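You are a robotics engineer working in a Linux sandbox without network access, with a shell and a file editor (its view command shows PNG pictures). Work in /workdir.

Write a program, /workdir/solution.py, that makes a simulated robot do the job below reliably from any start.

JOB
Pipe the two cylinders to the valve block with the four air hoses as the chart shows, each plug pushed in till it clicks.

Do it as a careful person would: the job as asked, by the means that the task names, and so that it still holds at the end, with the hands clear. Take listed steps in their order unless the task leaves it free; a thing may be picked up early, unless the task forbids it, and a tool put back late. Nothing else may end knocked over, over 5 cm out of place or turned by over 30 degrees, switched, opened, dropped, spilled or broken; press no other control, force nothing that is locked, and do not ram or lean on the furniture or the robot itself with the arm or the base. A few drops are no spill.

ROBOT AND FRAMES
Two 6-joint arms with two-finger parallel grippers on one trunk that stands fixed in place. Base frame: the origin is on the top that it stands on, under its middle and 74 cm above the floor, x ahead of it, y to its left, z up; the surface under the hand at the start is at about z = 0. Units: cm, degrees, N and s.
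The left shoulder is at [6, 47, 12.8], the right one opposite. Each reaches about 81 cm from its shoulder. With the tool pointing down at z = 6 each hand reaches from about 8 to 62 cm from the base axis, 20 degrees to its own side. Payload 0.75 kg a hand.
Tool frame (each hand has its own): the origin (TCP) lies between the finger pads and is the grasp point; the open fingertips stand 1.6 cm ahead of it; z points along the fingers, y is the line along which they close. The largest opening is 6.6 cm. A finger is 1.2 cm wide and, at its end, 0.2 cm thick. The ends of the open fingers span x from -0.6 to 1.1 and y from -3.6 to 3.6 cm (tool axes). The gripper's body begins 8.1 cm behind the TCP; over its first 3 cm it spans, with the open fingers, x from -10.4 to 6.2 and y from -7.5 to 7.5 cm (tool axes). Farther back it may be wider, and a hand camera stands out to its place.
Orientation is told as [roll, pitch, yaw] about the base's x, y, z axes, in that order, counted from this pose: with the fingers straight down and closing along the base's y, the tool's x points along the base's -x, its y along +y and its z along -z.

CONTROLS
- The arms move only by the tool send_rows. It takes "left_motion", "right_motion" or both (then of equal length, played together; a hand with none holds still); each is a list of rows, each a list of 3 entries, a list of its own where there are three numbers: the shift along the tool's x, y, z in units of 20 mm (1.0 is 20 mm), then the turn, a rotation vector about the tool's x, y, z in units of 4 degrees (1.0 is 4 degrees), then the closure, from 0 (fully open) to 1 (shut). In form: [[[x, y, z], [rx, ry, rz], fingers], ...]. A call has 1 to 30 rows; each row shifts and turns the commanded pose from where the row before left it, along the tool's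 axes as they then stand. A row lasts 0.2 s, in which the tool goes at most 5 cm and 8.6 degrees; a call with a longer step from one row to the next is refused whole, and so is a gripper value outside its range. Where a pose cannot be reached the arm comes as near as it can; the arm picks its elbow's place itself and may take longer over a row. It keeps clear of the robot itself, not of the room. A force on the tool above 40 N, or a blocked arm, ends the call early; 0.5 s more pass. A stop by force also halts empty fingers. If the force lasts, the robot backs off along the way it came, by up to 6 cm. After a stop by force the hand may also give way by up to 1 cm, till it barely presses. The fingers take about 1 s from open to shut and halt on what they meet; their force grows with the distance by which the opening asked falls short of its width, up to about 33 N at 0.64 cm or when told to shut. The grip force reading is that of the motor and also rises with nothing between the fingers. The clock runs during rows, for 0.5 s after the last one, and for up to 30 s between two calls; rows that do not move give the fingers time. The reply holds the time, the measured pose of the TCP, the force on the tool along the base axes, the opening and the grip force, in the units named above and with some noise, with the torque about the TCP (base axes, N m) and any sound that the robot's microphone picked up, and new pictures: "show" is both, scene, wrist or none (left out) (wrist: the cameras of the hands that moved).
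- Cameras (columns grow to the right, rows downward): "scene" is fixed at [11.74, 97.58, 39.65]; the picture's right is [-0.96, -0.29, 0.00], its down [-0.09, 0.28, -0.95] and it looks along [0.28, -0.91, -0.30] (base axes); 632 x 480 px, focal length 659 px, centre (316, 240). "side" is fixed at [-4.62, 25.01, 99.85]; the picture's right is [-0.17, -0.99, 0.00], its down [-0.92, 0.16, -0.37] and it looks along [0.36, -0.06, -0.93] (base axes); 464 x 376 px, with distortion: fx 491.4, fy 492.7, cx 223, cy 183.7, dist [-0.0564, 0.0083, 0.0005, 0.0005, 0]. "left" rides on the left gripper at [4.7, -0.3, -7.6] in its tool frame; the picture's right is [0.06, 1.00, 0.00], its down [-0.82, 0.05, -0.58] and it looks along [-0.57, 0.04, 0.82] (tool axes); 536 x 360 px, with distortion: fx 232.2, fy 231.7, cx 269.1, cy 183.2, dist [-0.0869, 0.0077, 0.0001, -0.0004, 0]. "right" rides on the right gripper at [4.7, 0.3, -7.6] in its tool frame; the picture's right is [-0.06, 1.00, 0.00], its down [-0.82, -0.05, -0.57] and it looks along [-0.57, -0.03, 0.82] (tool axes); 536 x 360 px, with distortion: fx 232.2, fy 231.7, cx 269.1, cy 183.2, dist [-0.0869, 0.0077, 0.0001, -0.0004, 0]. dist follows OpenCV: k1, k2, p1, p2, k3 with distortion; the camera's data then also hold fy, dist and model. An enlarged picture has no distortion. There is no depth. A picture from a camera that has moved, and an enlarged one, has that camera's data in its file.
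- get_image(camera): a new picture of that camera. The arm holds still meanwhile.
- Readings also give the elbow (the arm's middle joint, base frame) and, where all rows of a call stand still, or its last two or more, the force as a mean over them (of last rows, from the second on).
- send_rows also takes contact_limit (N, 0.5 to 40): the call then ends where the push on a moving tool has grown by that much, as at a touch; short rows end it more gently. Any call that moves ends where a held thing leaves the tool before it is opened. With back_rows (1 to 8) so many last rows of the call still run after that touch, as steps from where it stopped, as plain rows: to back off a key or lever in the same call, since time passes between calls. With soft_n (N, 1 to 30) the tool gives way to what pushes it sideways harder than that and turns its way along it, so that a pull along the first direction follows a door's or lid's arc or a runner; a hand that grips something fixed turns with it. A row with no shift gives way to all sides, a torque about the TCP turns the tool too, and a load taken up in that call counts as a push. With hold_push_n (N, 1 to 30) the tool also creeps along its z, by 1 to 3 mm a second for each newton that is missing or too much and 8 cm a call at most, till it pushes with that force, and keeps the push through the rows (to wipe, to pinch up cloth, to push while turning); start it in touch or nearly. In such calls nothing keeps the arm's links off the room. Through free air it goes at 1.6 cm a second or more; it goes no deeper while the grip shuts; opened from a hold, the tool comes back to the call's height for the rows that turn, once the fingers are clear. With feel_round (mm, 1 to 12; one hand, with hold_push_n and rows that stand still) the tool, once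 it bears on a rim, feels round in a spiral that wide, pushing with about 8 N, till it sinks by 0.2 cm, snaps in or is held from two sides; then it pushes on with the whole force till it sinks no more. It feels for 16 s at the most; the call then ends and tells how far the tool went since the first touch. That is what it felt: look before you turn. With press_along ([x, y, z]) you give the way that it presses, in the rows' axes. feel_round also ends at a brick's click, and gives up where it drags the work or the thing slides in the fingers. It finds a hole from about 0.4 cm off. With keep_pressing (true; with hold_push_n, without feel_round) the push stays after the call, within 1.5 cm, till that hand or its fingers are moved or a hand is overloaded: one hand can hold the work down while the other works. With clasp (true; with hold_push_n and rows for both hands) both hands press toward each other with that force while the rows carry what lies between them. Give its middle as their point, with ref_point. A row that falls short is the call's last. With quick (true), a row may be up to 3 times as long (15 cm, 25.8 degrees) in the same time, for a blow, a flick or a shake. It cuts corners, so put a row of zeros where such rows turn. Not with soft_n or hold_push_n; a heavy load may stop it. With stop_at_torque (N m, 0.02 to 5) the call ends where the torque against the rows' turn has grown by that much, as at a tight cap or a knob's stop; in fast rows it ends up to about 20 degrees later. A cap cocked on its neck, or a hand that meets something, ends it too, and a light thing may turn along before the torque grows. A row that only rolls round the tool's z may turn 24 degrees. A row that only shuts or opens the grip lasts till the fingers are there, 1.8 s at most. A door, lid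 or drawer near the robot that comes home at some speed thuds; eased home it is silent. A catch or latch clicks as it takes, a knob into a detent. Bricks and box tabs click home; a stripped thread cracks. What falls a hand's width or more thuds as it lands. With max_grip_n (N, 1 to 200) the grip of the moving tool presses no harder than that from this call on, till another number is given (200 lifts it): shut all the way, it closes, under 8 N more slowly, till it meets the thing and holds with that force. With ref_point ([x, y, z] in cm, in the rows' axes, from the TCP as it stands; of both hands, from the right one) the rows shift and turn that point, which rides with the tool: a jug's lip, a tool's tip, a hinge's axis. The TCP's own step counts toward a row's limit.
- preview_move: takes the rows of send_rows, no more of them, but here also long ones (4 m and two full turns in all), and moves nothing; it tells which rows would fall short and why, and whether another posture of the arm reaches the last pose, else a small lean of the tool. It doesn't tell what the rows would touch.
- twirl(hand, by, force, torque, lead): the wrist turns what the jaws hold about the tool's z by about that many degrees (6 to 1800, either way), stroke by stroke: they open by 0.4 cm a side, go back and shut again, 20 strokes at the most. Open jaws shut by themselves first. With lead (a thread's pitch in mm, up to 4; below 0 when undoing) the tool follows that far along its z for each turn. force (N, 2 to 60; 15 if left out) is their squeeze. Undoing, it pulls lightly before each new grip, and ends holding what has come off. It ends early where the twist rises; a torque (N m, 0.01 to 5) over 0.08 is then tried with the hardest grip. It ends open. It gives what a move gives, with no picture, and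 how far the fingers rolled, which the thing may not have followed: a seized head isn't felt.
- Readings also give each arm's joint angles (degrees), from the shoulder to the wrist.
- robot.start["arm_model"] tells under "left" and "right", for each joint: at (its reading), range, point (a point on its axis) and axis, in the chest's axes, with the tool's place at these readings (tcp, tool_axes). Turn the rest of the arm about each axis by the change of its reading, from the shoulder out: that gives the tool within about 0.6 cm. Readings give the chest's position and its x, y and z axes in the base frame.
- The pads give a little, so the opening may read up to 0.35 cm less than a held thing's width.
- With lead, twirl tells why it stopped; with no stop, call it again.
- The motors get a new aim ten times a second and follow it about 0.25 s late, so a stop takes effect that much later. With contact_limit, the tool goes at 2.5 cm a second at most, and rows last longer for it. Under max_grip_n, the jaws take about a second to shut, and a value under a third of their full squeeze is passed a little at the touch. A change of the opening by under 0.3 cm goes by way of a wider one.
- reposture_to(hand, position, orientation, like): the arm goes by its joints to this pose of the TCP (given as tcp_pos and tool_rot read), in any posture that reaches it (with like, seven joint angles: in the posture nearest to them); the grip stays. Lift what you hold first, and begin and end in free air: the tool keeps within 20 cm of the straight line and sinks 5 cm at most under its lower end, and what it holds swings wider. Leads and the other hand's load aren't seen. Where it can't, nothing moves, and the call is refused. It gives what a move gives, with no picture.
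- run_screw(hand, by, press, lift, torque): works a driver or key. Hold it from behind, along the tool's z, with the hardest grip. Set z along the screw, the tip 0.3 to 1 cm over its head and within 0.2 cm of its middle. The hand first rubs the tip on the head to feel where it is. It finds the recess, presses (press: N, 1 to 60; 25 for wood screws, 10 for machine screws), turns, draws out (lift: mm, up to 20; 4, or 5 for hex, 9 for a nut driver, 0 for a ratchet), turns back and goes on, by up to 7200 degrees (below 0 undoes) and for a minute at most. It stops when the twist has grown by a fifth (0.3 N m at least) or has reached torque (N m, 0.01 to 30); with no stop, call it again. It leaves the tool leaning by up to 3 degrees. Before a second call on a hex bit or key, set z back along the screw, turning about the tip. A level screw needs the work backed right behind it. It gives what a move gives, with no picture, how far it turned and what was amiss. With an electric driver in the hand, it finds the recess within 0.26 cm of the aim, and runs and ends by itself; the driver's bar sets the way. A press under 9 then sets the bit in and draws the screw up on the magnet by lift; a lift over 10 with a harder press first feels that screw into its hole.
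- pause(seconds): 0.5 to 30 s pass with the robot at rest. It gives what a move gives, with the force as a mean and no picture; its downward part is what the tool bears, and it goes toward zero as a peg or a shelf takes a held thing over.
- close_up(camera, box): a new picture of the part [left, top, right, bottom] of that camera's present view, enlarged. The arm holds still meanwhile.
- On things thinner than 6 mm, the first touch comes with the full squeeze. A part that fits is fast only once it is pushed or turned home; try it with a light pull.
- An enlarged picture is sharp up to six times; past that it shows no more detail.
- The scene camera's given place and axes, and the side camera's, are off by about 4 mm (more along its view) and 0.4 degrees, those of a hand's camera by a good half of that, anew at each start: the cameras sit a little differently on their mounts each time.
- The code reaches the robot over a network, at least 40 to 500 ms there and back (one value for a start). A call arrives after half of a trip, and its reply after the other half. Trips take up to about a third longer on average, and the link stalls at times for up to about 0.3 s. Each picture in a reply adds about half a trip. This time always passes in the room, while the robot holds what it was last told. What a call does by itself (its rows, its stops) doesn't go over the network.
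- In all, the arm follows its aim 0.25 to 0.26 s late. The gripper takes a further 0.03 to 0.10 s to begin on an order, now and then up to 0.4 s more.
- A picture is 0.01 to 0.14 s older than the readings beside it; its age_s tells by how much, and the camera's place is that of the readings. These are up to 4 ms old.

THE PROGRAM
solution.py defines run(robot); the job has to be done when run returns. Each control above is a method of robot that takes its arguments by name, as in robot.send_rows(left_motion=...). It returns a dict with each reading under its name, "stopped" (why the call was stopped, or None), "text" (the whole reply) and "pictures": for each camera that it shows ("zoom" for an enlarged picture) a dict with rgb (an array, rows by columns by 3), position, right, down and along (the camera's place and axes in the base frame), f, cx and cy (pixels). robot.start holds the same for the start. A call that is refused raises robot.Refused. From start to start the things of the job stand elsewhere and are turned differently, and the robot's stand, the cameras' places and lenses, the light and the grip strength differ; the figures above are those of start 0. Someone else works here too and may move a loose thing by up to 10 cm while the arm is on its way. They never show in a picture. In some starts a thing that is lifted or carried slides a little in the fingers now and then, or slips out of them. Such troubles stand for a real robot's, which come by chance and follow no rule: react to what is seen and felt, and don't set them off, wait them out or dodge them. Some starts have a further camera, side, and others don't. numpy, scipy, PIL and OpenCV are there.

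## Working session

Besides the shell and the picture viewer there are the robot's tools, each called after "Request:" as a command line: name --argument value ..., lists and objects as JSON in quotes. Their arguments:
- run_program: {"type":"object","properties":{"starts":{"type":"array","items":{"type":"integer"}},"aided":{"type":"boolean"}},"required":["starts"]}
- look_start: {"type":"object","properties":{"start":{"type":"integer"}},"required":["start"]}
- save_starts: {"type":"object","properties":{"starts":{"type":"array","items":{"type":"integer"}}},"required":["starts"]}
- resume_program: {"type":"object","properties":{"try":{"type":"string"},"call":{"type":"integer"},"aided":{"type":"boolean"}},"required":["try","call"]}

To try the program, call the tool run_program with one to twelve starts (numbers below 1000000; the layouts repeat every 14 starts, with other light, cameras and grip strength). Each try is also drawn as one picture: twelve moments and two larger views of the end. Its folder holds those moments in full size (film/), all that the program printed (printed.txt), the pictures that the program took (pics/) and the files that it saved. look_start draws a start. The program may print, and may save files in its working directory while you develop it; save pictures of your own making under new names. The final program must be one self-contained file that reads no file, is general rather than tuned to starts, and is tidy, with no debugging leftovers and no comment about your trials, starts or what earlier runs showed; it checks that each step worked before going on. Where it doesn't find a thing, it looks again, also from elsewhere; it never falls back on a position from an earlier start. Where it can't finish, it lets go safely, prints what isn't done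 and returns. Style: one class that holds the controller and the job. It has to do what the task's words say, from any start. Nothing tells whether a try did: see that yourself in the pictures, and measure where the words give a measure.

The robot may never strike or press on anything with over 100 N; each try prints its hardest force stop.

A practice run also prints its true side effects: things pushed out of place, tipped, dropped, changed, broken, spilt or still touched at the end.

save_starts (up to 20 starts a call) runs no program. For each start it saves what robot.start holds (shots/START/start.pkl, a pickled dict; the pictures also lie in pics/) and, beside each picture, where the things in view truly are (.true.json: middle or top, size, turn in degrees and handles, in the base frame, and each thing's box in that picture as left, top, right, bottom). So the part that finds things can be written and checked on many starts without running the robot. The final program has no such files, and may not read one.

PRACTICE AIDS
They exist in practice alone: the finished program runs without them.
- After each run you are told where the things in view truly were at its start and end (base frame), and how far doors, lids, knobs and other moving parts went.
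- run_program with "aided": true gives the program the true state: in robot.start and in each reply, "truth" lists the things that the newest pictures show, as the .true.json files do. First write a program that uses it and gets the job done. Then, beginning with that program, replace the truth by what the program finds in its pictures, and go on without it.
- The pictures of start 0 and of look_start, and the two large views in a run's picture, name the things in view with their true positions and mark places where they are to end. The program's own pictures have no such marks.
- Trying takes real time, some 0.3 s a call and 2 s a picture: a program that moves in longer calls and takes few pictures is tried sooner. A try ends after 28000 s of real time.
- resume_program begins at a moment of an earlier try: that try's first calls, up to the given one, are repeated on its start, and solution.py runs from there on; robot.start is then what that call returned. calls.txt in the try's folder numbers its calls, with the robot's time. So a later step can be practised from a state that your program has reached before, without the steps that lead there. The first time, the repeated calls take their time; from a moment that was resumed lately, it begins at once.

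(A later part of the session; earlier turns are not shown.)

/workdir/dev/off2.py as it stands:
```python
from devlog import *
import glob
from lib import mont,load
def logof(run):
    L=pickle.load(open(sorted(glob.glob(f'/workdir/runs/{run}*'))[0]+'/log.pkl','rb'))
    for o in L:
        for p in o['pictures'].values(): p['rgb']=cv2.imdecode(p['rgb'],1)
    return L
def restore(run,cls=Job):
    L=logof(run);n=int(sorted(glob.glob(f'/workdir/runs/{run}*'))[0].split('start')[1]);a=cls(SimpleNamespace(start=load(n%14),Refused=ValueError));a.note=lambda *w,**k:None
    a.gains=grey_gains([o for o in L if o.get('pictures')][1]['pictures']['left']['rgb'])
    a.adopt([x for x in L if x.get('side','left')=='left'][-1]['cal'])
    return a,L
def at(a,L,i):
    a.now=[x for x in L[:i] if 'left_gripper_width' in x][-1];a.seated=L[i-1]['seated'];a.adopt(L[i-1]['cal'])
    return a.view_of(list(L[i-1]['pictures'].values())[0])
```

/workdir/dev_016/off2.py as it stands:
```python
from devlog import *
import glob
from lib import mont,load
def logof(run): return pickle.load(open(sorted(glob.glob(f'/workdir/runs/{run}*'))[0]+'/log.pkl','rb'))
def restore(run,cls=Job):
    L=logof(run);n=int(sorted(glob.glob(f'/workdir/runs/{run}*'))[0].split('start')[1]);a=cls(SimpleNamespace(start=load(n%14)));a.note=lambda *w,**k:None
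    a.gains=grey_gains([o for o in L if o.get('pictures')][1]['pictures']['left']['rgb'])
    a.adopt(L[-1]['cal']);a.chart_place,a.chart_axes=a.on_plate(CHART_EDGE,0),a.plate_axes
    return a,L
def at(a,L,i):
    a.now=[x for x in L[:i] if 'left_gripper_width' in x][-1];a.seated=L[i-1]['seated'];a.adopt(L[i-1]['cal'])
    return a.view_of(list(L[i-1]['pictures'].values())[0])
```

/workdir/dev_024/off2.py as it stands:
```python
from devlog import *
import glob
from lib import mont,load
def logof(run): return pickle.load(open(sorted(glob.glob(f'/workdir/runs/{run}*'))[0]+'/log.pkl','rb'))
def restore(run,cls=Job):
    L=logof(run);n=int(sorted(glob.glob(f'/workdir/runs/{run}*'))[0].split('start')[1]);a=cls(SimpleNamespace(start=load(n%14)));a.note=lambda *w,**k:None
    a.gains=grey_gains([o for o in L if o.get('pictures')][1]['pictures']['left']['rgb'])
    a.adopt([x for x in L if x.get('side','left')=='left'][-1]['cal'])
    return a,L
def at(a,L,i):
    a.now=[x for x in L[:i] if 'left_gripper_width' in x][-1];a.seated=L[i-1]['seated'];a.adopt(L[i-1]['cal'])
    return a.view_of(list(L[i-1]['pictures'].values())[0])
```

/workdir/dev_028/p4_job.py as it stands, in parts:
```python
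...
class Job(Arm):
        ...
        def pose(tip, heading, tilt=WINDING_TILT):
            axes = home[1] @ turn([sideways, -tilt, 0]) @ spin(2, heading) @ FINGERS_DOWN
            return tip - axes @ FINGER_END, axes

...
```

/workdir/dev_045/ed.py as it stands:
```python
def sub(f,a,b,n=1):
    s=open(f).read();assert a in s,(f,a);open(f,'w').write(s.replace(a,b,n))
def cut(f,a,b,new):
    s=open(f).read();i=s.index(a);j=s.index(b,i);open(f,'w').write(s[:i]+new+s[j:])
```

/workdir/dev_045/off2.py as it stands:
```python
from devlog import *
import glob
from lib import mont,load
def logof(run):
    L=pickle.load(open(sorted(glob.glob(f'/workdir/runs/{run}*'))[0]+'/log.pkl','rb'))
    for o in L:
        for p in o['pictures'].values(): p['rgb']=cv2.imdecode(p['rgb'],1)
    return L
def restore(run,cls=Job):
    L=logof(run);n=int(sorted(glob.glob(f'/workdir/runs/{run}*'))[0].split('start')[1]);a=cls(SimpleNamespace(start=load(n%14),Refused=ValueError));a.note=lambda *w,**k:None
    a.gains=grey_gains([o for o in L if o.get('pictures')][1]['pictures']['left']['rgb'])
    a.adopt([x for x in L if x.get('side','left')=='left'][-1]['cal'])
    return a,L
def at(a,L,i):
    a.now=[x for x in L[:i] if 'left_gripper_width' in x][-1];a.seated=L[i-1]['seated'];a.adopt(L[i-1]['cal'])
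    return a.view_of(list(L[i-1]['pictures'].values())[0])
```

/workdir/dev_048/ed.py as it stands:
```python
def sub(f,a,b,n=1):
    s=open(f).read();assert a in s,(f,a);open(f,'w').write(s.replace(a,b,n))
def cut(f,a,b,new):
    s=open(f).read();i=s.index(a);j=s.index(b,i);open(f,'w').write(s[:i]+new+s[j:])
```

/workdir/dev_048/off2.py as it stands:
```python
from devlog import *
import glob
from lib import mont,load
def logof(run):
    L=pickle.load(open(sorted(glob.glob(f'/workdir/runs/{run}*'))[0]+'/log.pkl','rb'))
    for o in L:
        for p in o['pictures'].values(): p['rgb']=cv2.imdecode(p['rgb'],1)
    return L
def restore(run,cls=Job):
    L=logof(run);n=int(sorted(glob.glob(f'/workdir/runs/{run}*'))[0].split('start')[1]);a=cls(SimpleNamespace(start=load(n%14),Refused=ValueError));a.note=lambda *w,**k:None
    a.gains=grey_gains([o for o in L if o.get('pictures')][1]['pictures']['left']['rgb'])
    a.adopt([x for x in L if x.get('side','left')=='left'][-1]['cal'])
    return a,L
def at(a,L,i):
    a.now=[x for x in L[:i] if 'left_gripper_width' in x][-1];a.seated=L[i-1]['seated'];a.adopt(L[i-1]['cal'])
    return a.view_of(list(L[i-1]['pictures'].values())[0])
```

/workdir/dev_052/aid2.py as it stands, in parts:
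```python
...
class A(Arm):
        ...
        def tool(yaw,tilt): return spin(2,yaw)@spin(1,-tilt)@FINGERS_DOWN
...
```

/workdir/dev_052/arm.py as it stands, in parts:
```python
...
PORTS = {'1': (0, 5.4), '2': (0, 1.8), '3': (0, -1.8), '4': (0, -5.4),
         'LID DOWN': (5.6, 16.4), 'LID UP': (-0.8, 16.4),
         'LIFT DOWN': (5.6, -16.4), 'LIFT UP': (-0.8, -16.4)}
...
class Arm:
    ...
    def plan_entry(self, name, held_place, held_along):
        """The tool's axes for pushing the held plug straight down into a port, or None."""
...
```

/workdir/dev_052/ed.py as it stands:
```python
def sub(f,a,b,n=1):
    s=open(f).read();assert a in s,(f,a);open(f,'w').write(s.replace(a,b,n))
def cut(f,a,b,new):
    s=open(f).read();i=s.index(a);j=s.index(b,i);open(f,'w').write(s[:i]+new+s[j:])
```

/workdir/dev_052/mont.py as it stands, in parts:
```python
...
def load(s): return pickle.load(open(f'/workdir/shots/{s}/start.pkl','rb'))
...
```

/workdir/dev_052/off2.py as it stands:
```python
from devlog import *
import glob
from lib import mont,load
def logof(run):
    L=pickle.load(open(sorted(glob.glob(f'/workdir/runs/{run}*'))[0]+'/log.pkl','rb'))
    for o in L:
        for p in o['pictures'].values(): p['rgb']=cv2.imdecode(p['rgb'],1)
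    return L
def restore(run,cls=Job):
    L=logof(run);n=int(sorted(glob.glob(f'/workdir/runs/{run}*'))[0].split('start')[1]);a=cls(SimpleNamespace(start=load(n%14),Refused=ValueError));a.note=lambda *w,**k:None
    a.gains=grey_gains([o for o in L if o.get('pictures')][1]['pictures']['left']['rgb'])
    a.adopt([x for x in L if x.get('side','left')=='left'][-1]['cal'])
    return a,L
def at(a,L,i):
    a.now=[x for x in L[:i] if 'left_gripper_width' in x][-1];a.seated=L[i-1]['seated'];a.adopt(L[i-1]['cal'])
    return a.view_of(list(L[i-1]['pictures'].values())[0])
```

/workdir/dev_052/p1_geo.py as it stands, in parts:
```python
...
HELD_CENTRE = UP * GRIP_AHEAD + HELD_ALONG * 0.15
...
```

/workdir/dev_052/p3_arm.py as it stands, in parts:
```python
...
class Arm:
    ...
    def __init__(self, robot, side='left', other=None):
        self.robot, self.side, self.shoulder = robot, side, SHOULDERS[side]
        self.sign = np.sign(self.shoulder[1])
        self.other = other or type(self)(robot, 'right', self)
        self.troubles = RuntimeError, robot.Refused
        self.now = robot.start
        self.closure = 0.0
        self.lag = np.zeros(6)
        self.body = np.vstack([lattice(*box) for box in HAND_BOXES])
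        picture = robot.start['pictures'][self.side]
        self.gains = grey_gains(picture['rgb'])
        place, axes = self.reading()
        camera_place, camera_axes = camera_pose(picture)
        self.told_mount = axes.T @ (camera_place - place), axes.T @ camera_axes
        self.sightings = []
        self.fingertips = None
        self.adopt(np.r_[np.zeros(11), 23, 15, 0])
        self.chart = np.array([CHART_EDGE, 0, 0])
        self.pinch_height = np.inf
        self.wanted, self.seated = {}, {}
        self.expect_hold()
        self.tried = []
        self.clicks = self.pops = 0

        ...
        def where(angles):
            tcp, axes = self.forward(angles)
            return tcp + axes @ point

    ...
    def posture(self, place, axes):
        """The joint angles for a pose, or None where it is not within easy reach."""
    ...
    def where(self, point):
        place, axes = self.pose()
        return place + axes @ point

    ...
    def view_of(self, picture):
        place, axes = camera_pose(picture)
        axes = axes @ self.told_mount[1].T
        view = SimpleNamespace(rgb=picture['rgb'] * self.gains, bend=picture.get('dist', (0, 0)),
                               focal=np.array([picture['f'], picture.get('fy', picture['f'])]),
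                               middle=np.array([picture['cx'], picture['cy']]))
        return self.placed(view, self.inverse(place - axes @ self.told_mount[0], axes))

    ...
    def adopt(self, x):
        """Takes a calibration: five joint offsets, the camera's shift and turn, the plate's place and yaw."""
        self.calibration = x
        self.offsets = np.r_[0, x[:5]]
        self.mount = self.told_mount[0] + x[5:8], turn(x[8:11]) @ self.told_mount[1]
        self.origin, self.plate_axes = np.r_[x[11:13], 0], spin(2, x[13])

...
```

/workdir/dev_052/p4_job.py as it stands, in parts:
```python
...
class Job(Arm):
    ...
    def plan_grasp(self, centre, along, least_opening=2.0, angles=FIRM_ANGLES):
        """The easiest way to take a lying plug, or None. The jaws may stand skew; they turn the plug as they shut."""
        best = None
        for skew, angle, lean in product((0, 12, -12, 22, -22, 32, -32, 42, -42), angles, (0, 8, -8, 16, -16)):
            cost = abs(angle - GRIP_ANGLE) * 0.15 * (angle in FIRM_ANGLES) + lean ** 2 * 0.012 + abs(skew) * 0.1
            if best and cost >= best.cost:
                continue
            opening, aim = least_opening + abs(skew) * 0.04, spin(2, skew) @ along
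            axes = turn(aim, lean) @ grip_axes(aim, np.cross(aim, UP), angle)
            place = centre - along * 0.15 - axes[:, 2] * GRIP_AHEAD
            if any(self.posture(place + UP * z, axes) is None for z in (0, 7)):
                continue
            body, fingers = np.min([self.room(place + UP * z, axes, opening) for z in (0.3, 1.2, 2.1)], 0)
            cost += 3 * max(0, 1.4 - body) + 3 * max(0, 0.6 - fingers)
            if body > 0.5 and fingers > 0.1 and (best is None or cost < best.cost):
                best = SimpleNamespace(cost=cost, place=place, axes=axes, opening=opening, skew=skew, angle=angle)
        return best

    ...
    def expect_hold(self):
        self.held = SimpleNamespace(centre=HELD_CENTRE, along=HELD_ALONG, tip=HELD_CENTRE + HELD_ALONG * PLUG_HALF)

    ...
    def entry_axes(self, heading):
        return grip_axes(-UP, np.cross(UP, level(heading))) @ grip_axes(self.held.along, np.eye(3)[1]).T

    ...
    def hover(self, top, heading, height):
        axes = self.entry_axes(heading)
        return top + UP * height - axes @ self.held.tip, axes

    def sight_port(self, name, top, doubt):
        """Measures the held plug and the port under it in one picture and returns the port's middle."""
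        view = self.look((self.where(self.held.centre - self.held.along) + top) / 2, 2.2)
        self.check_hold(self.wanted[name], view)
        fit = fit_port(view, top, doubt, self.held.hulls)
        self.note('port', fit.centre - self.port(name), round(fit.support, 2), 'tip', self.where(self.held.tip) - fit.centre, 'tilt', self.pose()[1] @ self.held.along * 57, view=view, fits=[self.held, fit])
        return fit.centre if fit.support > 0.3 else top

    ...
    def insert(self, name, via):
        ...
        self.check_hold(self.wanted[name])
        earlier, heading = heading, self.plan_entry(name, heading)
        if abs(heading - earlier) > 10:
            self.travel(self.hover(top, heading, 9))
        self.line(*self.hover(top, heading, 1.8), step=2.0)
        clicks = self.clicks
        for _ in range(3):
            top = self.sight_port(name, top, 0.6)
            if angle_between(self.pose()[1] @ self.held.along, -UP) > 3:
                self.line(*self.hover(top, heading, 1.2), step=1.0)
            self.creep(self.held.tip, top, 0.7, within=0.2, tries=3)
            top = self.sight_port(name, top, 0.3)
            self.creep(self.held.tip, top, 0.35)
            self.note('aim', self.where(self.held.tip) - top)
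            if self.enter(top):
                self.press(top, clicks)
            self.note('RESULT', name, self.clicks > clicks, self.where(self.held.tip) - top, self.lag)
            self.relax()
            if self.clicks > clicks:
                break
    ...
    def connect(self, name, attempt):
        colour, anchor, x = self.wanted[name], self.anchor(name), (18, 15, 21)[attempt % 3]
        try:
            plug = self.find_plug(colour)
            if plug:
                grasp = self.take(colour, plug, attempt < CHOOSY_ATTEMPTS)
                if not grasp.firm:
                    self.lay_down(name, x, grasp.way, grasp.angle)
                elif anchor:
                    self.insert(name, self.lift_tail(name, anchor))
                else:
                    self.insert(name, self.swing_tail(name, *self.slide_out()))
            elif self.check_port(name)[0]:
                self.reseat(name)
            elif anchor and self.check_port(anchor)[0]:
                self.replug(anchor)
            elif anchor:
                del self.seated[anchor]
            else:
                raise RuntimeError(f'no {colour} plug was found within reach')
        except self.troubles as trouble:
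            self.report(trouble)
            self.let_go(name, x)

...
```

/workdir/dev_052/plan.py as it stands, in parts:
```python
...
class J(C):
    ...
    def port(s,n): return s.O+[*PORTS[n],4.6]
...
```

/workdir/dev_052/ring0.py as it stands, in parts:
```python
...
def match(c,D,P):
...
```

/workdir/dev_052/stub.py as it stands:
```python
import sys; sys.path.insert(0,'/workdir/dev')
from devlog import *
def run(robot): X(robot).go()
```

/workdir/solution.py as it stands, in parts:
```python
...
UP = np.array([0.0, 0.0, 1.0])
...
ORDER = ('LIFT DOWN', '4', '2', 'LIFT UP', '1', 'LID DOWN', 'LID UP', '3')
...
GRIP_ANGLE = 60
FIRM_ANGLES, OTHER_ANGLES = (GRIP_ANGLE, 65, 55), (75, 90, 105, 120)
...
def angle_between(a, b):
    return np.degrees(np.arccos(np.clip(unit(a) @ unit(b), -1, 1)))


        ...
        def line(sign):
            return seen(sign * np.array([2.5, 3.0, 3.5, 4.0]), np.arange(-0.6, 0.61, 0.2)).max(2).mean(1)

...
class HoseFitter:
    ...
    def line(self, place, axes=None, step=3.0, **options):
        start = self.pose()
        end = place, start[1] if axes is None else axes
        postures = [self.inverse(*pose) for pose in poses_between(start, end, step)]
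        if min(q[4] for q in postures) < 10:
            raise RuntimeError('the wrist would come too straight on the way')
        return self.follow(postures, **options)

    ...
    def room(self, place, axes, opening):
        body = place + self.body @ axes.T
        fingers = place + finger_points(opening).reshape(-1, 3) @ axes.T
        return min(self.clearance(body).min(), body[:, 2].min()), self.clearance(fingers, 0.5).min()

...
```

```bash
cd /workdir/dev; cat > /tmp/e63.py <<'E'
from ed import *
sub('p4_job.py',"""            if angle_between(self.pose()[1] @ self.held.along, -UP) > 3:
                self.line(""","""            if angle_between(self.pose()[1] @ self.held.along, -UP) > 3:
                if self.room(*self.hover(top, heading, -1), 2.4)[0] < 0:
                    raise RuntimeError('the plug has turned too far in the fingers')
                self.line(""")
E
PYTHONPATH=. python /tmp/e63.py; grep -n "turned too far" p4_job.py; sed -n 330,520p /workdir/solution.py
```

```text
728:                    raise RuntimeError('the plug has turned too far in the fingers')


def best_dark_start(view, centre, frame, trials):
    """The trial pose that best tells a black plug from its shadow: by sharp edges and the bright ferrule."""
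    light = cv2.GaussianBlur(np.log(view.rgb.mean(-1) + 12), (0, 0), 1.0)
    scores = sum(np.clip(edge_steps(view, light * sign, profile, centre, frame, trials, 2.5), 0, 0.3).mean(1) * weight
                 for profile, sign, weight in ((BARREL, -1, 1), (FERRULE, 1, 0.7)))
    return trials[scores.argmax()]


def trial_poses(*spans):
    return np.array(np.meshgrid(*spans)).reshape(5, -1).T.astype(float)


def fit_held_plug(view, colour, centre, along):
    """The plug between the fingers. The view, the expected pose and the result are in the tool's frame.
    It is sought by its colour and, as the background may share that, also where it is expected, by any edges."""
    frame = frame_of(along, np.eye(3)[1])
    trials = trial_poses(np.arange(-1.6, 1.61, 0.08), (-0.2, -0.1, 0, 0.1, 0.2), np.arange(-0.9, 1, 0.3),
                         (-20, 0, 20), 0)
    start = best_start(view, colour, BARREL, centre, frame, trials) * [1, 1, 1, 0.5, 1]
    tinted, edged = (fit_parts(view, colour, ((BARREL, sign, 1), (FERRULE, 0, 0.5), (PIN, 0, 0.5)), centre, frame,
                               np.array([1, 0.1, 0.5, 5, 2]), start * sign) for sign in (1, 0))
    return edged if edged.support + edged.metal > tinted.support + tinted.metal + 0.25 else tinted


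def fit_port(view, top, doubt, hidden=()):
    """The middle of the port that is expected at top."""
    frame = frame_of(UP, np.cross(UP, top - view.place))
    span = np.linspace(-doubt, doubt, int(doubt * 20) + 1)
    start = best_start(view, 'blue', COLLAR, top, frame, trial_poses(span, span, 0, 0, 0))
    return fit_parts(view, 'blue', ((COLLAR, 1, 1), (MOUTH, -1, 1)), top, frame,
                     np.array([0.1, 0.25, 0.2, 0.3, 0.3]), start, hidden=hidden)


def fit_lying_plug(view, colour, centre, along, doubt, hidden=()):
    """The loose plug that is expected at centre, seen from above."""
    frame = frame_of(along, np.cross(UP, along))
    if colour == 'black':
        span = np.arange(-doubt - 0.5, doubt + 0.5, 0.06)
        start = best_dark_start(view, centre, frame, trial_poses(span, span, 0, 0, np.arange(-18, 19, 4.5)))
    else:
        span = np.linspace(-doubt, doubt, 13)
        start = best_start(view, colour, BARREL, centre, frame, trial_poses(span, span, 0, 0, np.arange(-18, 19, 6)))
    return fit_parts(view, colour, ((BARREL, 1, 1), (FERRULE, 0, 0.5), (PIN, 0, 0.3)), centre, frame,
                     np.array([1, 1, 0.4, 2, 10]), start, (4, 3, 2) if colour == 'black' else (8, 5, 3, 2), hidden)


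def colour_over_port(view, colour, top, heights):
    """How much of a colour shows at these heights over a port, on the near side of the barrel that belongs there."""
    frame = frame_of(UP, view.place - top)
    barrel = project(view, top + UP * 1.3 + turned(BARREL) @ -frame.T)
    port = fit_port(view, top, 0.3, [cv2.convexHull(barrel.astype(np.float32))])
    spots = np.array([[[height, 0.63, aside] for aside in np.linspace(-0.12, 0.12, 5)] for height in heights])
    return sample(tint(view.rgb, colour)[1], project(view, port.centre + spots @ frame.T)).mean(1)


def covered(view, solids, grow=0):
    """A picture that is 1 where one of the convex solids shows."""
    mask = np.zeros(view.rgb.shape[:2], np.uint8)
    for points in solids:
        ahead = points[(points - view.place) @ view.axes[:, 2] > 0.8]
        if len(ahead) > 2:
            pixels = np.clip(project(view, ahead), -5000, 5000).astype(np.int32)
            cv2.fillConvexPoly(mask, cv2.convexHull(pixels), 1)
    return cv2.dilate(mask, np.ones((2 * grow + 1,) * 2, np.uint8)).astype(np.float32)


def find_lying_plugs(view, colour, hidden, doubtful, cell=0.16):
    """Plugs of a colour on the table as (score, centre, along): a barrel with a hose at one end only.
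    The picture is masked where hidden, and counts less where doubtful."""
    corner = np.r_[view.place[:2] - 36, PLUG_RADIUS]
    steps = np.arange(0, 72, cell)
    table = corner + np.stack([*np.meshgrid(steps, steps), np.zeros((len(steps),) * 2)], -1)
    pixels = project(view, table)
    slant = (table - view.place) @ view.axes
    shown = in_picture(view, pixels) & (slant[..., 2] > 0.55 * np.linalg.norm(slant, axis=-1))
    shown &= sample(hidden, pixels) < 0.5
    if not shown.any():
        return []
    flat = sample(view.rgb, pixels)
    amount, likeness = tint(flat, colour)
    if colour == 'black':
        filled = np.where(shown, -amount, np.median(-amount[shown])).clip(0, 255).astype(np.uint8)
        amount, least, cut = 1 + amount / (cv2.medianBlur(filled, 45) + 1.0), 0.55, 0.6
        amount = ndimage.grey_closing(amount, 3)
        likeness = 1 - np.max([tint(flat, other)[1] for other in COLOURS[1:]], 0)
    else:
        likeness, least, cut = ndimage.maximum_filter(likeness, 3), 15, 0.45
    strongest = ndimage.maximum_filter(cv2.GaussianBlur(amount * likeness * shown, (0, 0), 1.5), 13)
    share = np.clip((amount / np.maximum(strongest, least) - cut) / 0.25, 0, 1)
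    likeness = (share * likeness * shown).astype(np.float32)
    blobs = cv2.GaussianBlur(likeness, (0, 0), 0.45 / cell)
    peaks = np.argwhere((blobs == ndimage.maximum_filter(blobs, 9)) & (blobs > 0.45))[:, ::-1]
    peaks = peaks[np.argsort(-blobs[peaks[:, 1], peaks[:, 0]])[:60]]
    shifts = (np.arange(-4, 5) + 1j * np.arange(-4, 5)[:, None]).ravel()
    headings = np.exp(1j * np.radians(np.arange(0, 360, 8)))
    found = []
    for peak in peaks:
        middles, ways = (a.reshape(-1, 1) for a in np.meshgrid(peak[0] + 1j * peak[1] + shifts, headings))

        def seen(along, across):
            spots = middles + ways * (np.array(along)[:, None] + 1j * np.array(across)).ravel() / cell
            return sample(likeness, np.stack([spots.real, spots.imag], -1)).reshape(-1, len(along), len(across))

        def line(sign):
            return seen(sign * np.array([2.5, 3.0, 3.5, 4.0]), np.arange(-0.6, 0.61, 0.2)).max(2).mean(1)

        body = seen((-1.1, -0.7, -0.3, 0.2, 0.6, 1), (-0.42, 0, 0.42))
        barrel = np.min([part.mean((1, 2)) for part in (body[:, :3], body[:, 3:], body[..., ::2])], 0)
        beside = seen((-0.9, -0.3, 0.3, 0.9), (-1, 1)).mean((1, 2)) + seen((-1.8, 1.65), (-0.55, 0.55)).mean((1, 2))
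        ferrule = seen((-1.8, -1.6), (-0.15, 0, 0.15)).min((1, 2))
        scores = barrel - 0.6 * beside + 0.25 * (line(-1) - line(1)) - 0.2 * ferrule
        best = scores.argmax()
        middle, way = middles[best, 0] * cell, ways[best, 0]
        centre = corner + [middle.real, middle.imag, 0]
        score = scores[best] - 0.25 * sample(doubtful, project(view, centre[None, None]))[0, 0]
        found.append((score, centre, np.array([way.real, way.imag, 0])))
    found.sort(key=lambda plug: -plug[0])
    return [plug for k, plug in enumerate(found)
            if plug[0] > 0.5 and all(np.linalg.norm(plug[1] - better[1]) > 1.2 for better in found[:k])]


def find_fingertips(brightest, expected):
    """The outer corners of the two open fingers, in a picture that holds each pixel's brightest value."""
    corners = []
    for (u, v), inward in zip(expected, (1, -1)):
        offsets = np.stack(np.meshgrid(np.arange(-22, 22, 0.25), np.arange(-22, 22, 0.25)), -1)
        patch = sample(brightest, offsets + [u, v])
        dark = patch < (np.percentile(patch, 8) + np.percentile(patch, 60)) / 2
        labels = ndimage.label(ndimage.binary_opening(dark, iterations=2))[0]
        finger = offsets[labels == np.bincount(labels[labels > 0]).argmax()]
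        corners.append(finger[(finger @ [0.54 * inward, -0.84]).argmax()] + [u, v])
    return np.array(corners)


def find_rings(view):
    """Pixels of the holes in all blue rings. A hole shows as a gap in the blue or, in a small ring, as a dark spot."""
    r, b = view.rgb[..., 0], view.rgb[..., 2]
    blue, bright = (cv2.GaussianBlur(image, (0, 0), 0.6) for image in ((b - r) / (b + r + 30), b))
    dark = 1 - bright / (ndimage.grey_closing(bright, 9) + 1)
    holes = []
    for small, threshold in product((False, True), (0.2, 0.27, 0.14)):
        labels = ndimage.label(blue > threshold)[0]
        for number, box in enumerate(ndimage.find_objects(labels), 1):
            ring = labels[box] == number
            disc = ndimage.binary_fill_holes(ring)
            gap = disc & ~ring
            if not 35 < disc.sum() < (250 if small else 3000) or gap.sum() > 0.35 * disc.sum():
                continue
            if small:
                depth = np.maximum(dark[box] - 0.2, 0) * ndimage.binary_erosion(disc)
            else:
                lack = 0.9 * np.median(blue[box][ring]) - blue[box]
                depth = np.maximum(lack, 0) * ndimage.binary_dilation(gap) * disc
            pixels = np.argwhere(disc)
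            short, long = 2 * np.sqrt(abs(np.linalg.eigvalsh(np.cov(pixels.T))))
            if not depth.any() or short < 0.4 * long or disc.sum() < 0.9 * np.pi * short * long:
                continue
            hole = np.array(ndimage.center_of_mass(depth))
            centred = np.linalg.norm(hole - pixels.mean(0)) < 0.45 * long
            hole = hole[::-1] + [box[1].start, box[0].start]
            if centred and all(np.linalg.norm(hole - other) > 5 for other in holes):
                holes.append(hole)
    return np.array(holes).reshape(-1, 2)


def match_pattern(seen, model, most_turn, most_shift, tolerance):
    """Pairs (model index, seen index) for the similarity that lays most model points on seen ones."""
    seen, model = seen[:, 0] + 1j * seen[:, 1], model[:, 0] + 1j * model[:, 1]
    best, pairs = 0, []
    for a, b in zip(*np.triu_indices(len(model), 1)):
        for i, j in zip(*np.nonzero(~np.eye(len(seen), dtype=bool))):
            scale = (seen[j] - seen[i]) / (model[b] - model[a])
            shift, twist = abs(seen[i] - model[a]), abs(np.angle(scale, deg=True))
            if abs(np.log(abs(scale) + 1e-9)) > 0.25 or twist > most_turn or shift > most_shift:
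                continue
            gaps = abs((seen[i] + (model - model[a]) * scale)[:, None] - seen)
            allowed = tolerance + 0.08 * np.minimum(abs(model - model[a]), abs(model - model[b]))
            score = np.maximum(1 - (gaps.min(1) / allowed) ** 2, 0).sum() - 0.3 * shift / most_shift
            if score > best:
                best = score
                pairs = [(k, n) for k, n in enumerate(gaps.argmin(1))
                         if gaps[k, n] < allowed[k] and gaps[:, n].argmin() == k]
    return pairs


class HoseFitter:
    """Drives one arm. The left arm's instance does the job, and calls on the right arm's for a second hand.
    Poses are true ones: the readings corrected by the calibration."""
```

```bash
cd /workdir/dev; python - <<'E'
from off2 import *
import json
a,L=restore('049_start63')
a.adopt(np.r_[np.zeros(11),18.3,15,0]); a.seated={'4':'black','2':'yellow','LIFT DOWN':'black'}
for k in (194,196,215,224,229):
    p=json.load(open(f'/workdir/runs/054_start127/pics/{k}_zoom.json')); p['rgb']=np.zeros((3,3,3))
    v=a.view_of(p); print(k,v.tool[0].round(1),'tool z',v.tool[1][:,2].round(2),'room',np.round(a.room(*v.tool,2.4),2), 'lowered', np.round(a.room(np.r_[v.tool[0][:2],6.2],v.tool[1],2.4),2))
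E
cat /workdir/runs/054_start130/printed.txt; ls /workdir/runs/054_start130/film
```

```text
194 [19.1 -0.4  9.8] tool z [-0.29 -0.85 -0.44] room [2.01 1.51] lowered [-0.11  0.1 ]
196 [19.2 -0.4  8.6] tool z [-0.3  -0.84 -0.46] room [1.26 1.47] lowered [0.03 0.1 ]
215 [19.3 -0.6  6.8] tool z [-0.33 -0.82 -0.47] room [0.14 0.57] lowered [0.11 0.15]
224 [19.4 -1.2  8.7] tool z [-0.32 -0.84 -0.43] room [1.45 0.91] lowered [-0.28  0.13]
229 [19.9 -0.7  8.6] tool z [-0.29 -0.93 -0.22] room [-0.31  0.76] lowered [-1.49  0.39]
At 239 s: the fingers are blocked on their way down
At 314 s: another hose was taken along
At 500 s: the plug did not click into 4
At 651 s: the plug has slipped in the fingers
At 828 s: the plug has slipped in the fingers
00_0s.png
01_39s.png
02_74s.png
03_111s.png
04_165s.png
05_233s.png
06_330s.png
07_467s.png
08_659s.png
09_770s.png
10_932s.png
11_1075s.png
```

View /workdir/runs/054_start130/film.png

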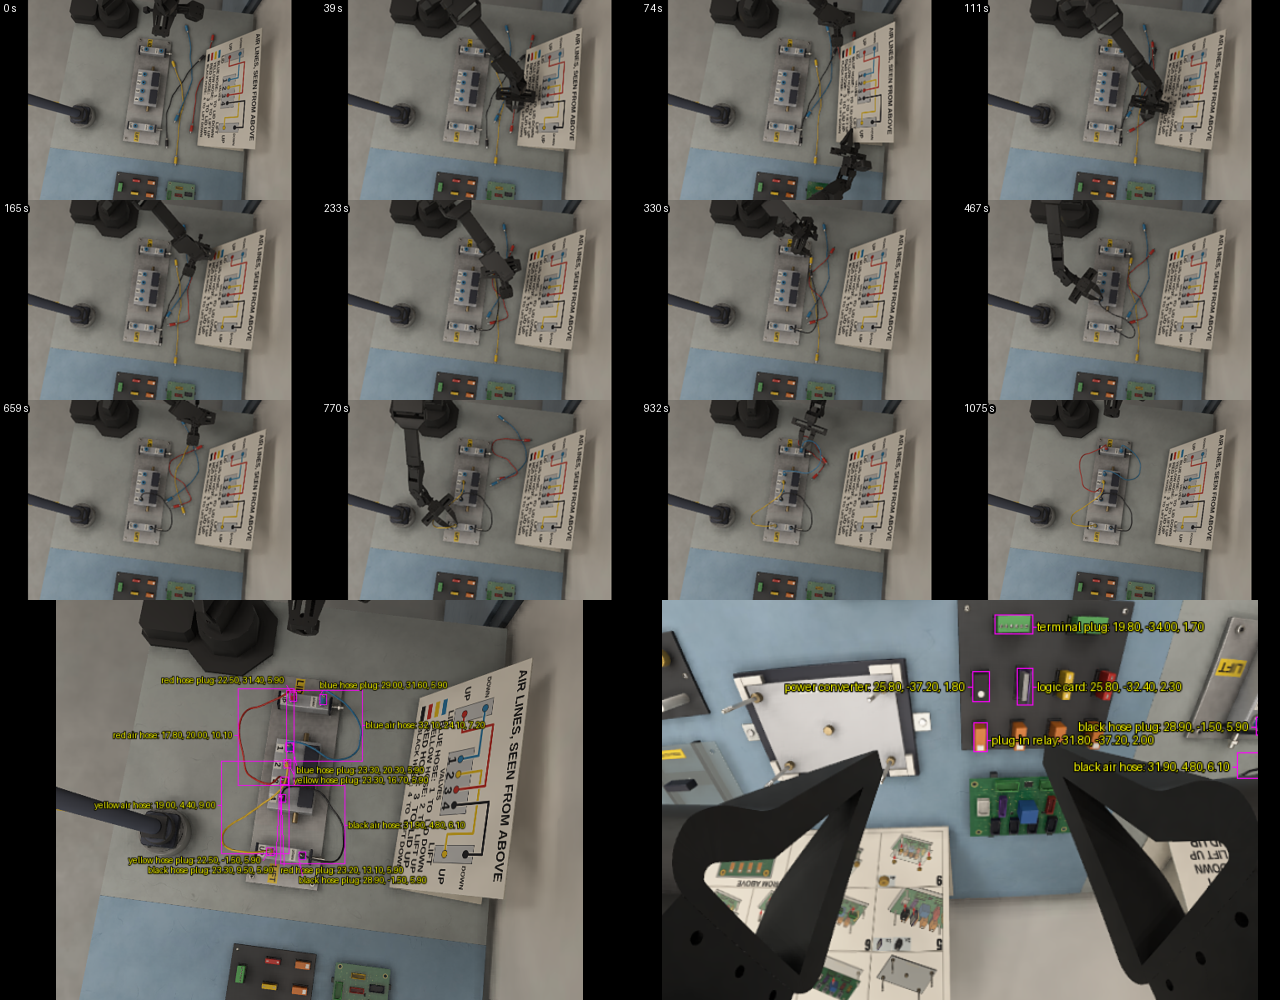

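```bash
cd /workdir/dev; cat > /tmp/rm.py <<'E'
from off2 import *
from multiprocessing import Pool
def one(run):
    name=os.path.basename(run)
    try: a,L=restore(name)
    except Exception as e: return []
    out=[]
    for i,o in enumerate(L[:-1]):
        if o['tag'].startswith('press<insert') and not L[i+1]['tag'].startswith('press') and 'bear' not in L[i+1]['tag'] or o['tag'].startswith('relax<insert') or o['tag'].startswith('lead<relax') and any('release' in x['tag'] for x in L[i+1:i+2]):
            a.now=o;a.seated=o['seated'];a.adopt(o['cal'])
            p,R=a.pose(); port=min(PORTS,key=lambda n:np.linalg.norm(a.port(n)-a.where(HELD_CENTRE)))
            out.append((a.room(p,R,2.4)[0],name,i+1,port,'release' in L[i+1]['tag']))
    return out
runs=[r for r in sorted(glob.glob('/workdir/runs/04*')+glob.glob('/workdir/runs/03[5-9]*')) if os.path.exists(r+'/log.pkl')]
with Pool(4) as P: R=sorted(sum(P.map(one,runs),[]))
print(len(R))
for r in R[:25]: print(round(r[0],2),*r[1:])
E
PYTHONPATH=. timeout 550 python /tmp/rm.py
```

```text
Traceback (most recent call last):
  File "/tmp/rm.py", line 1, in <module>
    from off2 import *
  File "/workdir/dev/off2.py", line 1, in <module>
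    from devlog import *
  File "/workdir/dev/devlog.py", line 2, in <module>
    from p4_job import *
  File "/workdir/dev/p4_job.py", line 1, in <module>
    from p3_arm import *
  File "/workdir/dev/p3_arm.py", line 1, in <module>
    from p2_see import *
  File "/workdir/dev/p2_see.py", line 1, in <module>
    from p1_geo import *
  File "/workdir/dev/p1_geo.py", line 6, in <module>
    import cv2
ModuleNotFoundError: No module named 'cv2'
```

```bash
cd /workdir/dev; echo $PYTHONPATH; cp /tmp/rm.py t_room.py; timeout 550 python t_room.py
```

```text
95
0.38 049_start57 158 LIFT UP True
1.35 049_start60 474 3 True
1.71 049_start56 414 LID UP True
2.03 049_start66 504 LIFT DOWN True
2.07 049_start67 261 LIFT UP True
2.08 049_start66 412 LIFT DOWN True
2.11 049_start69 166 LIFT UP True
2.17 049_start75 344 LIFT UP True
2.19 049_start66 242 LIFT DOWN True
2.33 049_start66 571 LIFT DOWN True
2.34 049_start108 133 LIFT DOWN True
2.34 049_start63 172 LIFT UP True
2.36 049_start66 330 LIFT DOWN True
2.48 049_start57 268 LID UP True
2.5 049_start94 132 LIFT DOWN True
2.53 049_start75 159 LIFT DOWN True
2.57 049_start66 183 LIFT DOWN True
2.64 049_start60 339 LIFT UP True
2.64 049_start65 76 LIFT DOWN True
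2.71 049_start67 134 LIFT DOWN True
2.72 049_start56 154 LIFT DOWN True
2.73 049_start38 131 LIFT DOWN True
2.79 049_start57 58 LIFT DOWN True
2.82 049_start69 56 LIFT DOWN True
2.82 049_start56 274 LIFT UP True
```

```bash
cd /workdir/dev; ls ../runs/*/log.pkl | wc -l; grep -h "entry LIFT UP" ../runs/*start{1,6,12,15,20,26,29,34,43,48,54,57}/trace.txt | tail -30 | tr '\n' ';'; echo; python - <<'E'
from off2 import *
a,L=restore('049_start57')
a.seated={'4':'black','2':'yellow','LIFT DOWN':'black'}
print(a.calibration)
for ang in (50,55,60,65,70):
    al=np.array([np.sin(np.radians(ang)),0,np.cos(np.radians(ang))]); a.held=SimpleNamespace(centre=HELD_CENTRE,along=al,tip=HELD_CENTRE+al*2.2)
    row=[]
    for h in range(-120,46,5):
        axes=a.entry_axes(h); place=a.port('LIFT UP')+UP*1.2-axes@a.held.centre; back=place-axes[:,2]*4
        ps=[a.posture(s,axes) for s in (place,back,back+UP*9,place+UP*10)]
        if all(q is not None for q in ps): row.append(f'{h}:{a.room(place,axes,2.4)[0]:.1f}/{a.room(back,axes,2.4)[0]:.1f}/q5={ps[0][4]:.0f}')
    print(ang,a.plan_entry('LIFT UP') if ang<70 else '',' '.join(row))
E
grep -n -A45 "entry LIFT UP" ../runs/049_start57/trace.txt | cut -c1-170 | head -70
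```

```text
153
    > entry LIFT UP (4.533372410196343, -60);    > entry LIFT UP (6.715098052193887, -115);    > entry LIFT UP (6.715098052193887, -115);    > entry LIFT UP (6.739453618548859, -115);    > entry LIFT UP (5.395173241878323, -110);    > entry LIFT UP (5.395173241878323, -110);    > entry LIFT UP (4.901340950135942, -110);    > entry LIFT UP (6.468772808811739, -110);    > entry LIFT UP None;    > entry LIFT UP (6.286805690161839, -110);    > entry LIFT UP (6.286805690161839, -110);    > entry LIFT UP (4.499569245095361, -110);    > entry LIFT UP (6.265268005681472, -115);    > entry LIFT UP (6.265268005681472, -115);    > entry LIFT UP (4.4398797358877164, -115);    > entry LIFT UP (6.1093275599044, -110);    > entry LIFT UP (6.1093275599044, -110);    > entry LIFT UP (4.346657556114162, -110);    > entry LIFT UP (6.489222857319329, -115);    > entry LIFT UP (6.489222857319329, -115);    > entry LIFT UP (4.682988911662491, -115);    > entry LIFT UP (6.3341207817616185, -110);    > entry LIFT UP (6.3341207817616185, -110);    > entry LIFT UP None;    > entry LIFT UP (5.525001856868803, -110);    > entry LIFT UP (5.525001856868803, -110);    > entry LIFT UP (3.650557174585679, -110);    > entry LIFT UP (6.282869440803778, -110);    > entry LIFT UP (6.282869440803778, -110);    > entry LIFT UP (4.524900653304034, -110);
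[ 0.29 -0.6  -2.96 -0.31  1.83  0.29  0.06 -0.18 -0.29 -0.06 -0.07 19.21 15.41  1.02]
50 -115 -120:1.2/3.8/q5=46 -115:1.5/3.5/q5=42 -110:1.2/2.7/q5=37 -105:0.3/2.1/q5=32 -100:-0.3/1.9/q5=27 -95:0.2/2.0/q5=22 -55:1.1/1.2/q5=22 -50:0.5/0.1/q5=27 -45:-0.1/-1.1/q5=32 -40:-0.3/-2.1/q5=37 -35:-0.3/-2.8/q5=42 -30:-0.5/-2.9/q5=47 -25:-1.9/-2.3/q5=52 -20:-3.5/-3.6/q5=56 -15:-5.1/-5.2/q5=61 -10:-5.2/-5.2/q5=66 -5:-3.5/-3.5/q5=70 0:-4.1/-4.1/q5=75 5:-5.7/-5.7/q5=79 10:-4.6/-4.7/q5=84 15:-2.9/-3.0/q5=89 20:-1.3/-2.6/q5=93 25:-0.1/-2.9/q5=98
55 -110 -120:0.4/3.1/q5=49 -115:0.8/2.8/q5=44 -110:0.8/2.2/q5=39 -105:0.3/1.5/q5=35 -100:-0.3/1.3/q5=30 -95:0.1/1.3/q5=25 -90:-0.1/1.3/q5=21 -60:0.3/2.2/q5=21 -55:0.3/1.2/q5=26 -50:0.3/0.1/q5=30 -45:-0.3/-1.0/q5=35 -40:-0.7/-2.3/q5=40 -35:-0.7/-3.2/q5=44 -30:-0.6/-3.6/q5=49 -25:-2.0/-3.0/q5=54 -20:-3.3/-3.3/q5=58 -15:-4.4/-4.4/q5=63 -10:-4.6/-4.6/q5=68 -5:-3.3/-3.3/q5=72 0:-3.9/-3.9/q5=77 5:-4.8/-4.8/q5=82 10:-4.0/-4.0/q5=86 15:-2.9/-2.9/q5=91 20:-1.5/-3.3/q5=96 25:-0.5/-3.5/q5=101
60 -110 -120:0.2/1.9/q5=52 -115:0.2/1.9/q5=47 -110:0.4/1.9/q5=43 -105:0.0/1.4/q5=39 -100:-0.4/1.2/q5=35 -95:0.1/1.3/q5=31 -90:-0.1/1.2/q5=28 -60:-0.3/2.1/q5=28 -55:0.1/1.2/q5=31 -50:0.1/0.1/q5=35 -45:-0.5/-1.1/q5=39 -40:-1.0/-2.3/q5=43 -35:-1.1/-3.5/q5=48 -30:-0.8/-4.1/q5=52 -25:-2.1/-3.6/q5=56 -20:-3.6/-3.6/q5=61 -15:-5.1/-5.1/q5=65 -10:-4.9/-4.9/q5=70 -5:-3.4/-3.4/q5=75 0:-3.9/-3.9/q5=79 5:-5.3/-5.3/q5=84 10:-4.6/-4.6/q5=89 15:-3.1/-3.3/q5=94 20:-1.6/-3.9/q5=99 25:-0.9/-4.0/q5=104
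230:    > entry LIFT UP (6.282869440803778, -110)
231:    > entry LIFT UP (6.282869440803778, -110)
232-146 insert<connect 203.4 [  0.25 -13.48  16.2 ] F [0.0, 0.3, 1.7] w 1.14   
233-147 PIC check_hold<insert ('yellow', array([ -0.1, -14.4,  15.4]), 1)  
234-    > held [ 0.06  0.04 -0.01] 60.7 0.1 [ 0.61  0.61 -0.04  0.93] 
235:    > entry LIFT UP (4.524900653304034, -110)
236-148 insert<connect 205.3 [ -0.43 -15.61   9.46] F [1.2, -0.5, 0.9] w 1.14   
237-149 PIC sight_port<insert ('yellow', array([ -0.8, -16.6,   8.7]), 1)  
238-    > held [ 0.07  0.03 -0.02] 60.1 0.0 [ 0.72  0.43 -0.05  0.94] 
239-    > port [ 0.1   0.06 -0.1 ] 0.98 tip [-0.07 -0.14  1.97] tilt [ -0.42  -0.67 -56.99]
240-150 creep<insert 206.6 [ -0.37 -15.62   8.25] F [-1.6, 3.8, 1.1] w 1.14   
241-151 PIC sight_port<insert ('yellow', array([ -0.7, -16.6,   7.5]), 1)  
242-    > held [ 0.06  0.03 -0.01] 60.3 -0.1 [ 0.78  0.64 -0.04  0.94] 
243-    > port [ 0.1   0.06 -0.09] 0.97 tip [-0.04 -0.1   0.74] tilt [ -1.     0.58 -56.99]
244-152 creep<insert 207.8 [ -0.22 -15.55   7.8 ] F [-2.5, 3.1, 1.4] w 1.14   
245-153 creep<insert 208.7 [ -0.19 -15.59   7.8 ] F [-1.4, 2.3, 0.7] w 1.14   
246-154 creep<insert 209.5 [ -0.26 -15.62   7.82] F [-0.2, 1.2, 1.5] w 1.14   
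247-    > aim [ 0.05 -0.08  0.31]
248-155 enter<insert 210.4 [ -0.34 -15.6    7.28] F [-2.5, 5.3, 4.8] w 1.14   
249-    > sunk [-0.05 -0.02 -0.24]
250-156 enter<insert 211.2 [ -0.32 -15.6    7.24] F [-1.3, 6.8, 6.8] w 1.14   
251-    > sunk [-0.05 -0.02 -0.27]
252-157 enter<insert 223.5 [ -0.32 -15.52   6.55] F [-0.6, -0.5, 1.3] w 1.14  stopped in row 5 (left hand): it sank and bears again, or is held from two sides; the comm [
253-    > FELT [-0.07 -0.01 -0.95]
254-    > RESULT LIFT UP True [-0.07 -0.01 -0.95] [0. 0. 0. 0. 0. 0.]
255-158 lead<relax 224.4 [ -0.32 -15.52   6.55] F [-0.5, -0.8, 0.2] w 1.14   
256-159 release<insert 225.4 [ -0.32 -15.52   6.56] F [-0.2, -0.6, 2.0] w 2.48   
257-160 release<insert 226.7 [  0.82 -12.32   8.24] F [2.2, -4.8, -3.0] w 2.48   
258-161 release<insert 227.9 [  0.94 -12.11  17.21] F [-0.1, -1.1, -3.7] w 2.48   
259-162 stray_hoses<gather 232.8 [13.06 18.98 28.8 ] F [-2.7, 0.9, -3.2] w 6.56   
260-163 PIC stray_hoses<gather ('blue', array([17.8, 15.5,  0.7]), 90)  
261-164 sighted_plugs<find_plug 234.1 [13.05 19.06 29.  ] F [-2.6, 2.0, -4.2] w 6.56   
262-165 PIC sighted_plugs<find_plug ('blue', array([17.8, 15.5,  0.7]), 90)  
263-    > plug 1.17 [17.82 15.29  0.65] 96 0 (0.0, True)
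264-166 close_in<find_plug 238.1 [17.65 14.72  9.07] F [-2.3, 2.5, -0.4] w 6.56   
265-167 PIC close_in<find_plug ('blue', array([17.8, 15.5,  0.7]), 90)  
266-    > near 1.21 [36.74 31.22  0.65] [-0.1   0.99  0.  ]
267-168 PIC measure_lying<close_in ('blue', array([17.8, 15.5,  0.7]), 90)  
268-    > lying [36.87 31.18  0.67] [-0.05  1.   -0.  ] 1.0 clutter [0. 0. 0.]
269-    > grasp 0.0 0 60 1
270-169 take<connect 240.5 [18.19 14.66  3.84] F [0.9, -1.1, 1.3] w 1.99   
271-170 PIC measure_lying<take ('blue', array([17.8, 15.5,  0.7]), 90)  
272-    > lying [36.87 31.18  0.7 ] [-0.05  1.    0.  ] 1.0 clutter [0. 0. 0.]
273-171 creep<set_down 241.6 [18.11 14.7   3.16] F [-2.6, 2.5, 0.8] w 1.99   
274-172 set_down<take 242.5 [17.88 14.68  2.37] F [-2.4, 2.2, 2.1] w 1.99   
275-173 set_down<take 243.3 [18.05 14.54  1.65] F [-3.7, 2.9, 1.8] w 1.98   
276-174 set_down<take 244.2 [18.05 14.54  1.65] F [2.7, -3.0, 3.5] w 1.99   
277-    > down [ 0.06 -0.13 -0.07]
278-175 take<connect 245.2 [18.05 14.62  1.65] F [2.1, -2.0, 3.7] w 1.15   
279-176 take<connect 246.5 [18.1  14.84  8.27] F [1.4, -0.7, -2.3] w 1.15   
280-177 PIC check_hold<take ('blue', array([18. , 15.8,  7.4]), 91)  grep: ../runs/*start1/trace.txt: No such file or directory
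grep: ../runs/*start6/trace.txt: No such file or directory
grep: ../runs/*start12/trace.txt: No such file or directory
Traceback (most recent call last):
  File "<stdin>", line 12, in <module>
  File "/workdir/dev/p4_job.py", line 643, in plan_entry
    raise RuntimeError('the plug sits too awkwardly in the fingers')
RuntimeError: the plug sits too awkwardly in the fingers
```

```bash
cd /workdir/dev; python - <<'E'
import glob,re
import numpy as np
A={}
for f in sorted(glob.glob('/workdir/runs/*/trace.txt')):
    n=int(f.split('start')[1].split('/')[0]); r=int(f.split('/')[3][:3])
    if r<30: continue
    L=open(f).read().split('\n'); held=None; row=[]; g=None
    for l in L:
        m=re.match(r'    > grasp \S+ \S+ (\d+)',l)
        if m: g=int(m[1]); first=True
        m=re.match(r'    > held \[.*?\] (\S+)',l)
        if m:
            held=float(m[1])
            if g and first: A.setdefault(g,[]).append(held); first=False
        if n%14 in (1,6,12):
            if 'entry LIFT UP' in l: row.append(f"{held}:{l.split()[-1]}")
            if 'RESULT LIFT UP' in l: row.append(f'[{held} '+l.split()[4]+']')
        if 'RESULT' in l and g: A.setdefault(('res',g),[]).append('True' in l)
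    if row: print(f.split('/')[3],' '.join(row))
for k,v in A.items(): print(k,len(v),np.mean(v).round(2),np.percentile(np.array(v,float),[5,50,95]))
E
```

```text
036_start15 58.2:-60) 58.1:-60) [55.3 True]
036_start20 56.7:-60) 57.2:-60) [56.6 True]
037_start15 56.4:-110) 56.4:-110) 55.3:-110) [55.4 True]
037_start20 58.9:-115) 58.9:-115) 59.4:-115) [59.2 True]
039_start26 54.0:-110) 54.0:-110) 58.3:-110) [58.0 True]
040_start29 59.6:-110) 64.4:None 58.4:-110) 58.4:-110) 62.8:-110) [63.0 False] [68.8 True]
040_start34 59.5:-115) 59.5:-115) 60.0:-115) [59.6 True]
041_start43 60.0:-110) 60.0:-110) 60.7:-110) [60.0 True]
041_start48 59.6:-115) 59.6:-115) 60.0:-115) [59.5 True]
042_start54 58.5:-110) 58.5:-110) 66.1:None 55.3:-110) 55.3:-110) 54.2:-110) [57.9 True]
049_start57 60.4:-110) 60.4:-110) 60.7:-110) [60.3 True]
60 451 58.39 [53.45 58.7  62.  ]
65 38 62.66 [47.405 63.15  69.29 ]
('res', 60) 467 0.97 [1. 1. 1.]
('res', 65) 29 1.0 [1. 1. 1.]
55 2 56.05 [54.475 56.05  57.625]
('res', 55) 2 1.0 [1. 1. 1.]
```

```bash
cd /workdir/dev; cat > /tmp/e64.py <<'E'
from ed import *
sub('p4_job.py',"self.hover(top, heading, -1), 2.4)[0] < 0:","self.hover(top, heading, -0.5), 2.4)[0] < 0:")
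sub('p4_job.py',"cost = abs(angle - GRIP_ANGLE) * 0.15","cost = abs(angle - self.grip_angle) * 0.15")
sub('p4_job.py',"""    def sight_port(self, name, top, doubt):""","""    def choose_grip(self, name):
        \"\"\"A port with little room round it calls for a grip that keeps the hand steeper there.\"\"\"
        self.expect_hold()
        self.grip_angle = min(FIRM_ANGLES)
        with suppress(RuntimeError):
            if self.room(*self.hover(self.port(name), self.plan_entry(name), -1), 2.4)[0] > 1:
                self.grip_angle = GRIP_ANGLE

    def sight_port(self, name, top, doubt):""")
sub('p4_job.py',"""[attempt % 3]
        try:
""","""[attempt % 3]
        self.choose_grip(name)
        try:
""")
sub('p3_arm.py',"""        self.expect_hold()
        self.tried""","""        self.grip_angle = GRIP_ANGLE
        self.expect_hold()
        self.tried""")
E
PYTHONPATH=. python /tmp/e64.py; python - <<'E'
from off2 import *
a,L=restore('049_start57')
for row in (18.3,23.3,28.3):
    a.adopt(np.r_[np.zeros(11),row,15,0]); a.seated={}; out=[]
    for n in ORDER:
        a.choose_grip(n); out.append((n,a.grip_angle)); a.seated[n]='x'
    print(row,out)
E
python build.py; cp stub.py ../solution.py
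```

```text
18.3 [('LIFT DOWN', 60), ('4', 60), ('2', 60), ('LIFT UP', 55), ('1', 60), ('LID DOWN', 60), ('LID UP', 60), ('3', 60)]
23.3 [('LIFT DOWN', 60), ('4', 60), ('2', 60), ('LIFT UP', 60), ('1', 60), ('LID DOWN', 60), ('LID UP', 60), ('3', 60)]
28.3 [('LIFT DOWN', 60), ('4', 60), ('2', 60), ('LIFT UP', 60), ('1', 60), ('LID DOWN', 60), ('LID UP', 60), ('3', 60)]
unused: []
long: [] lines 1798
```

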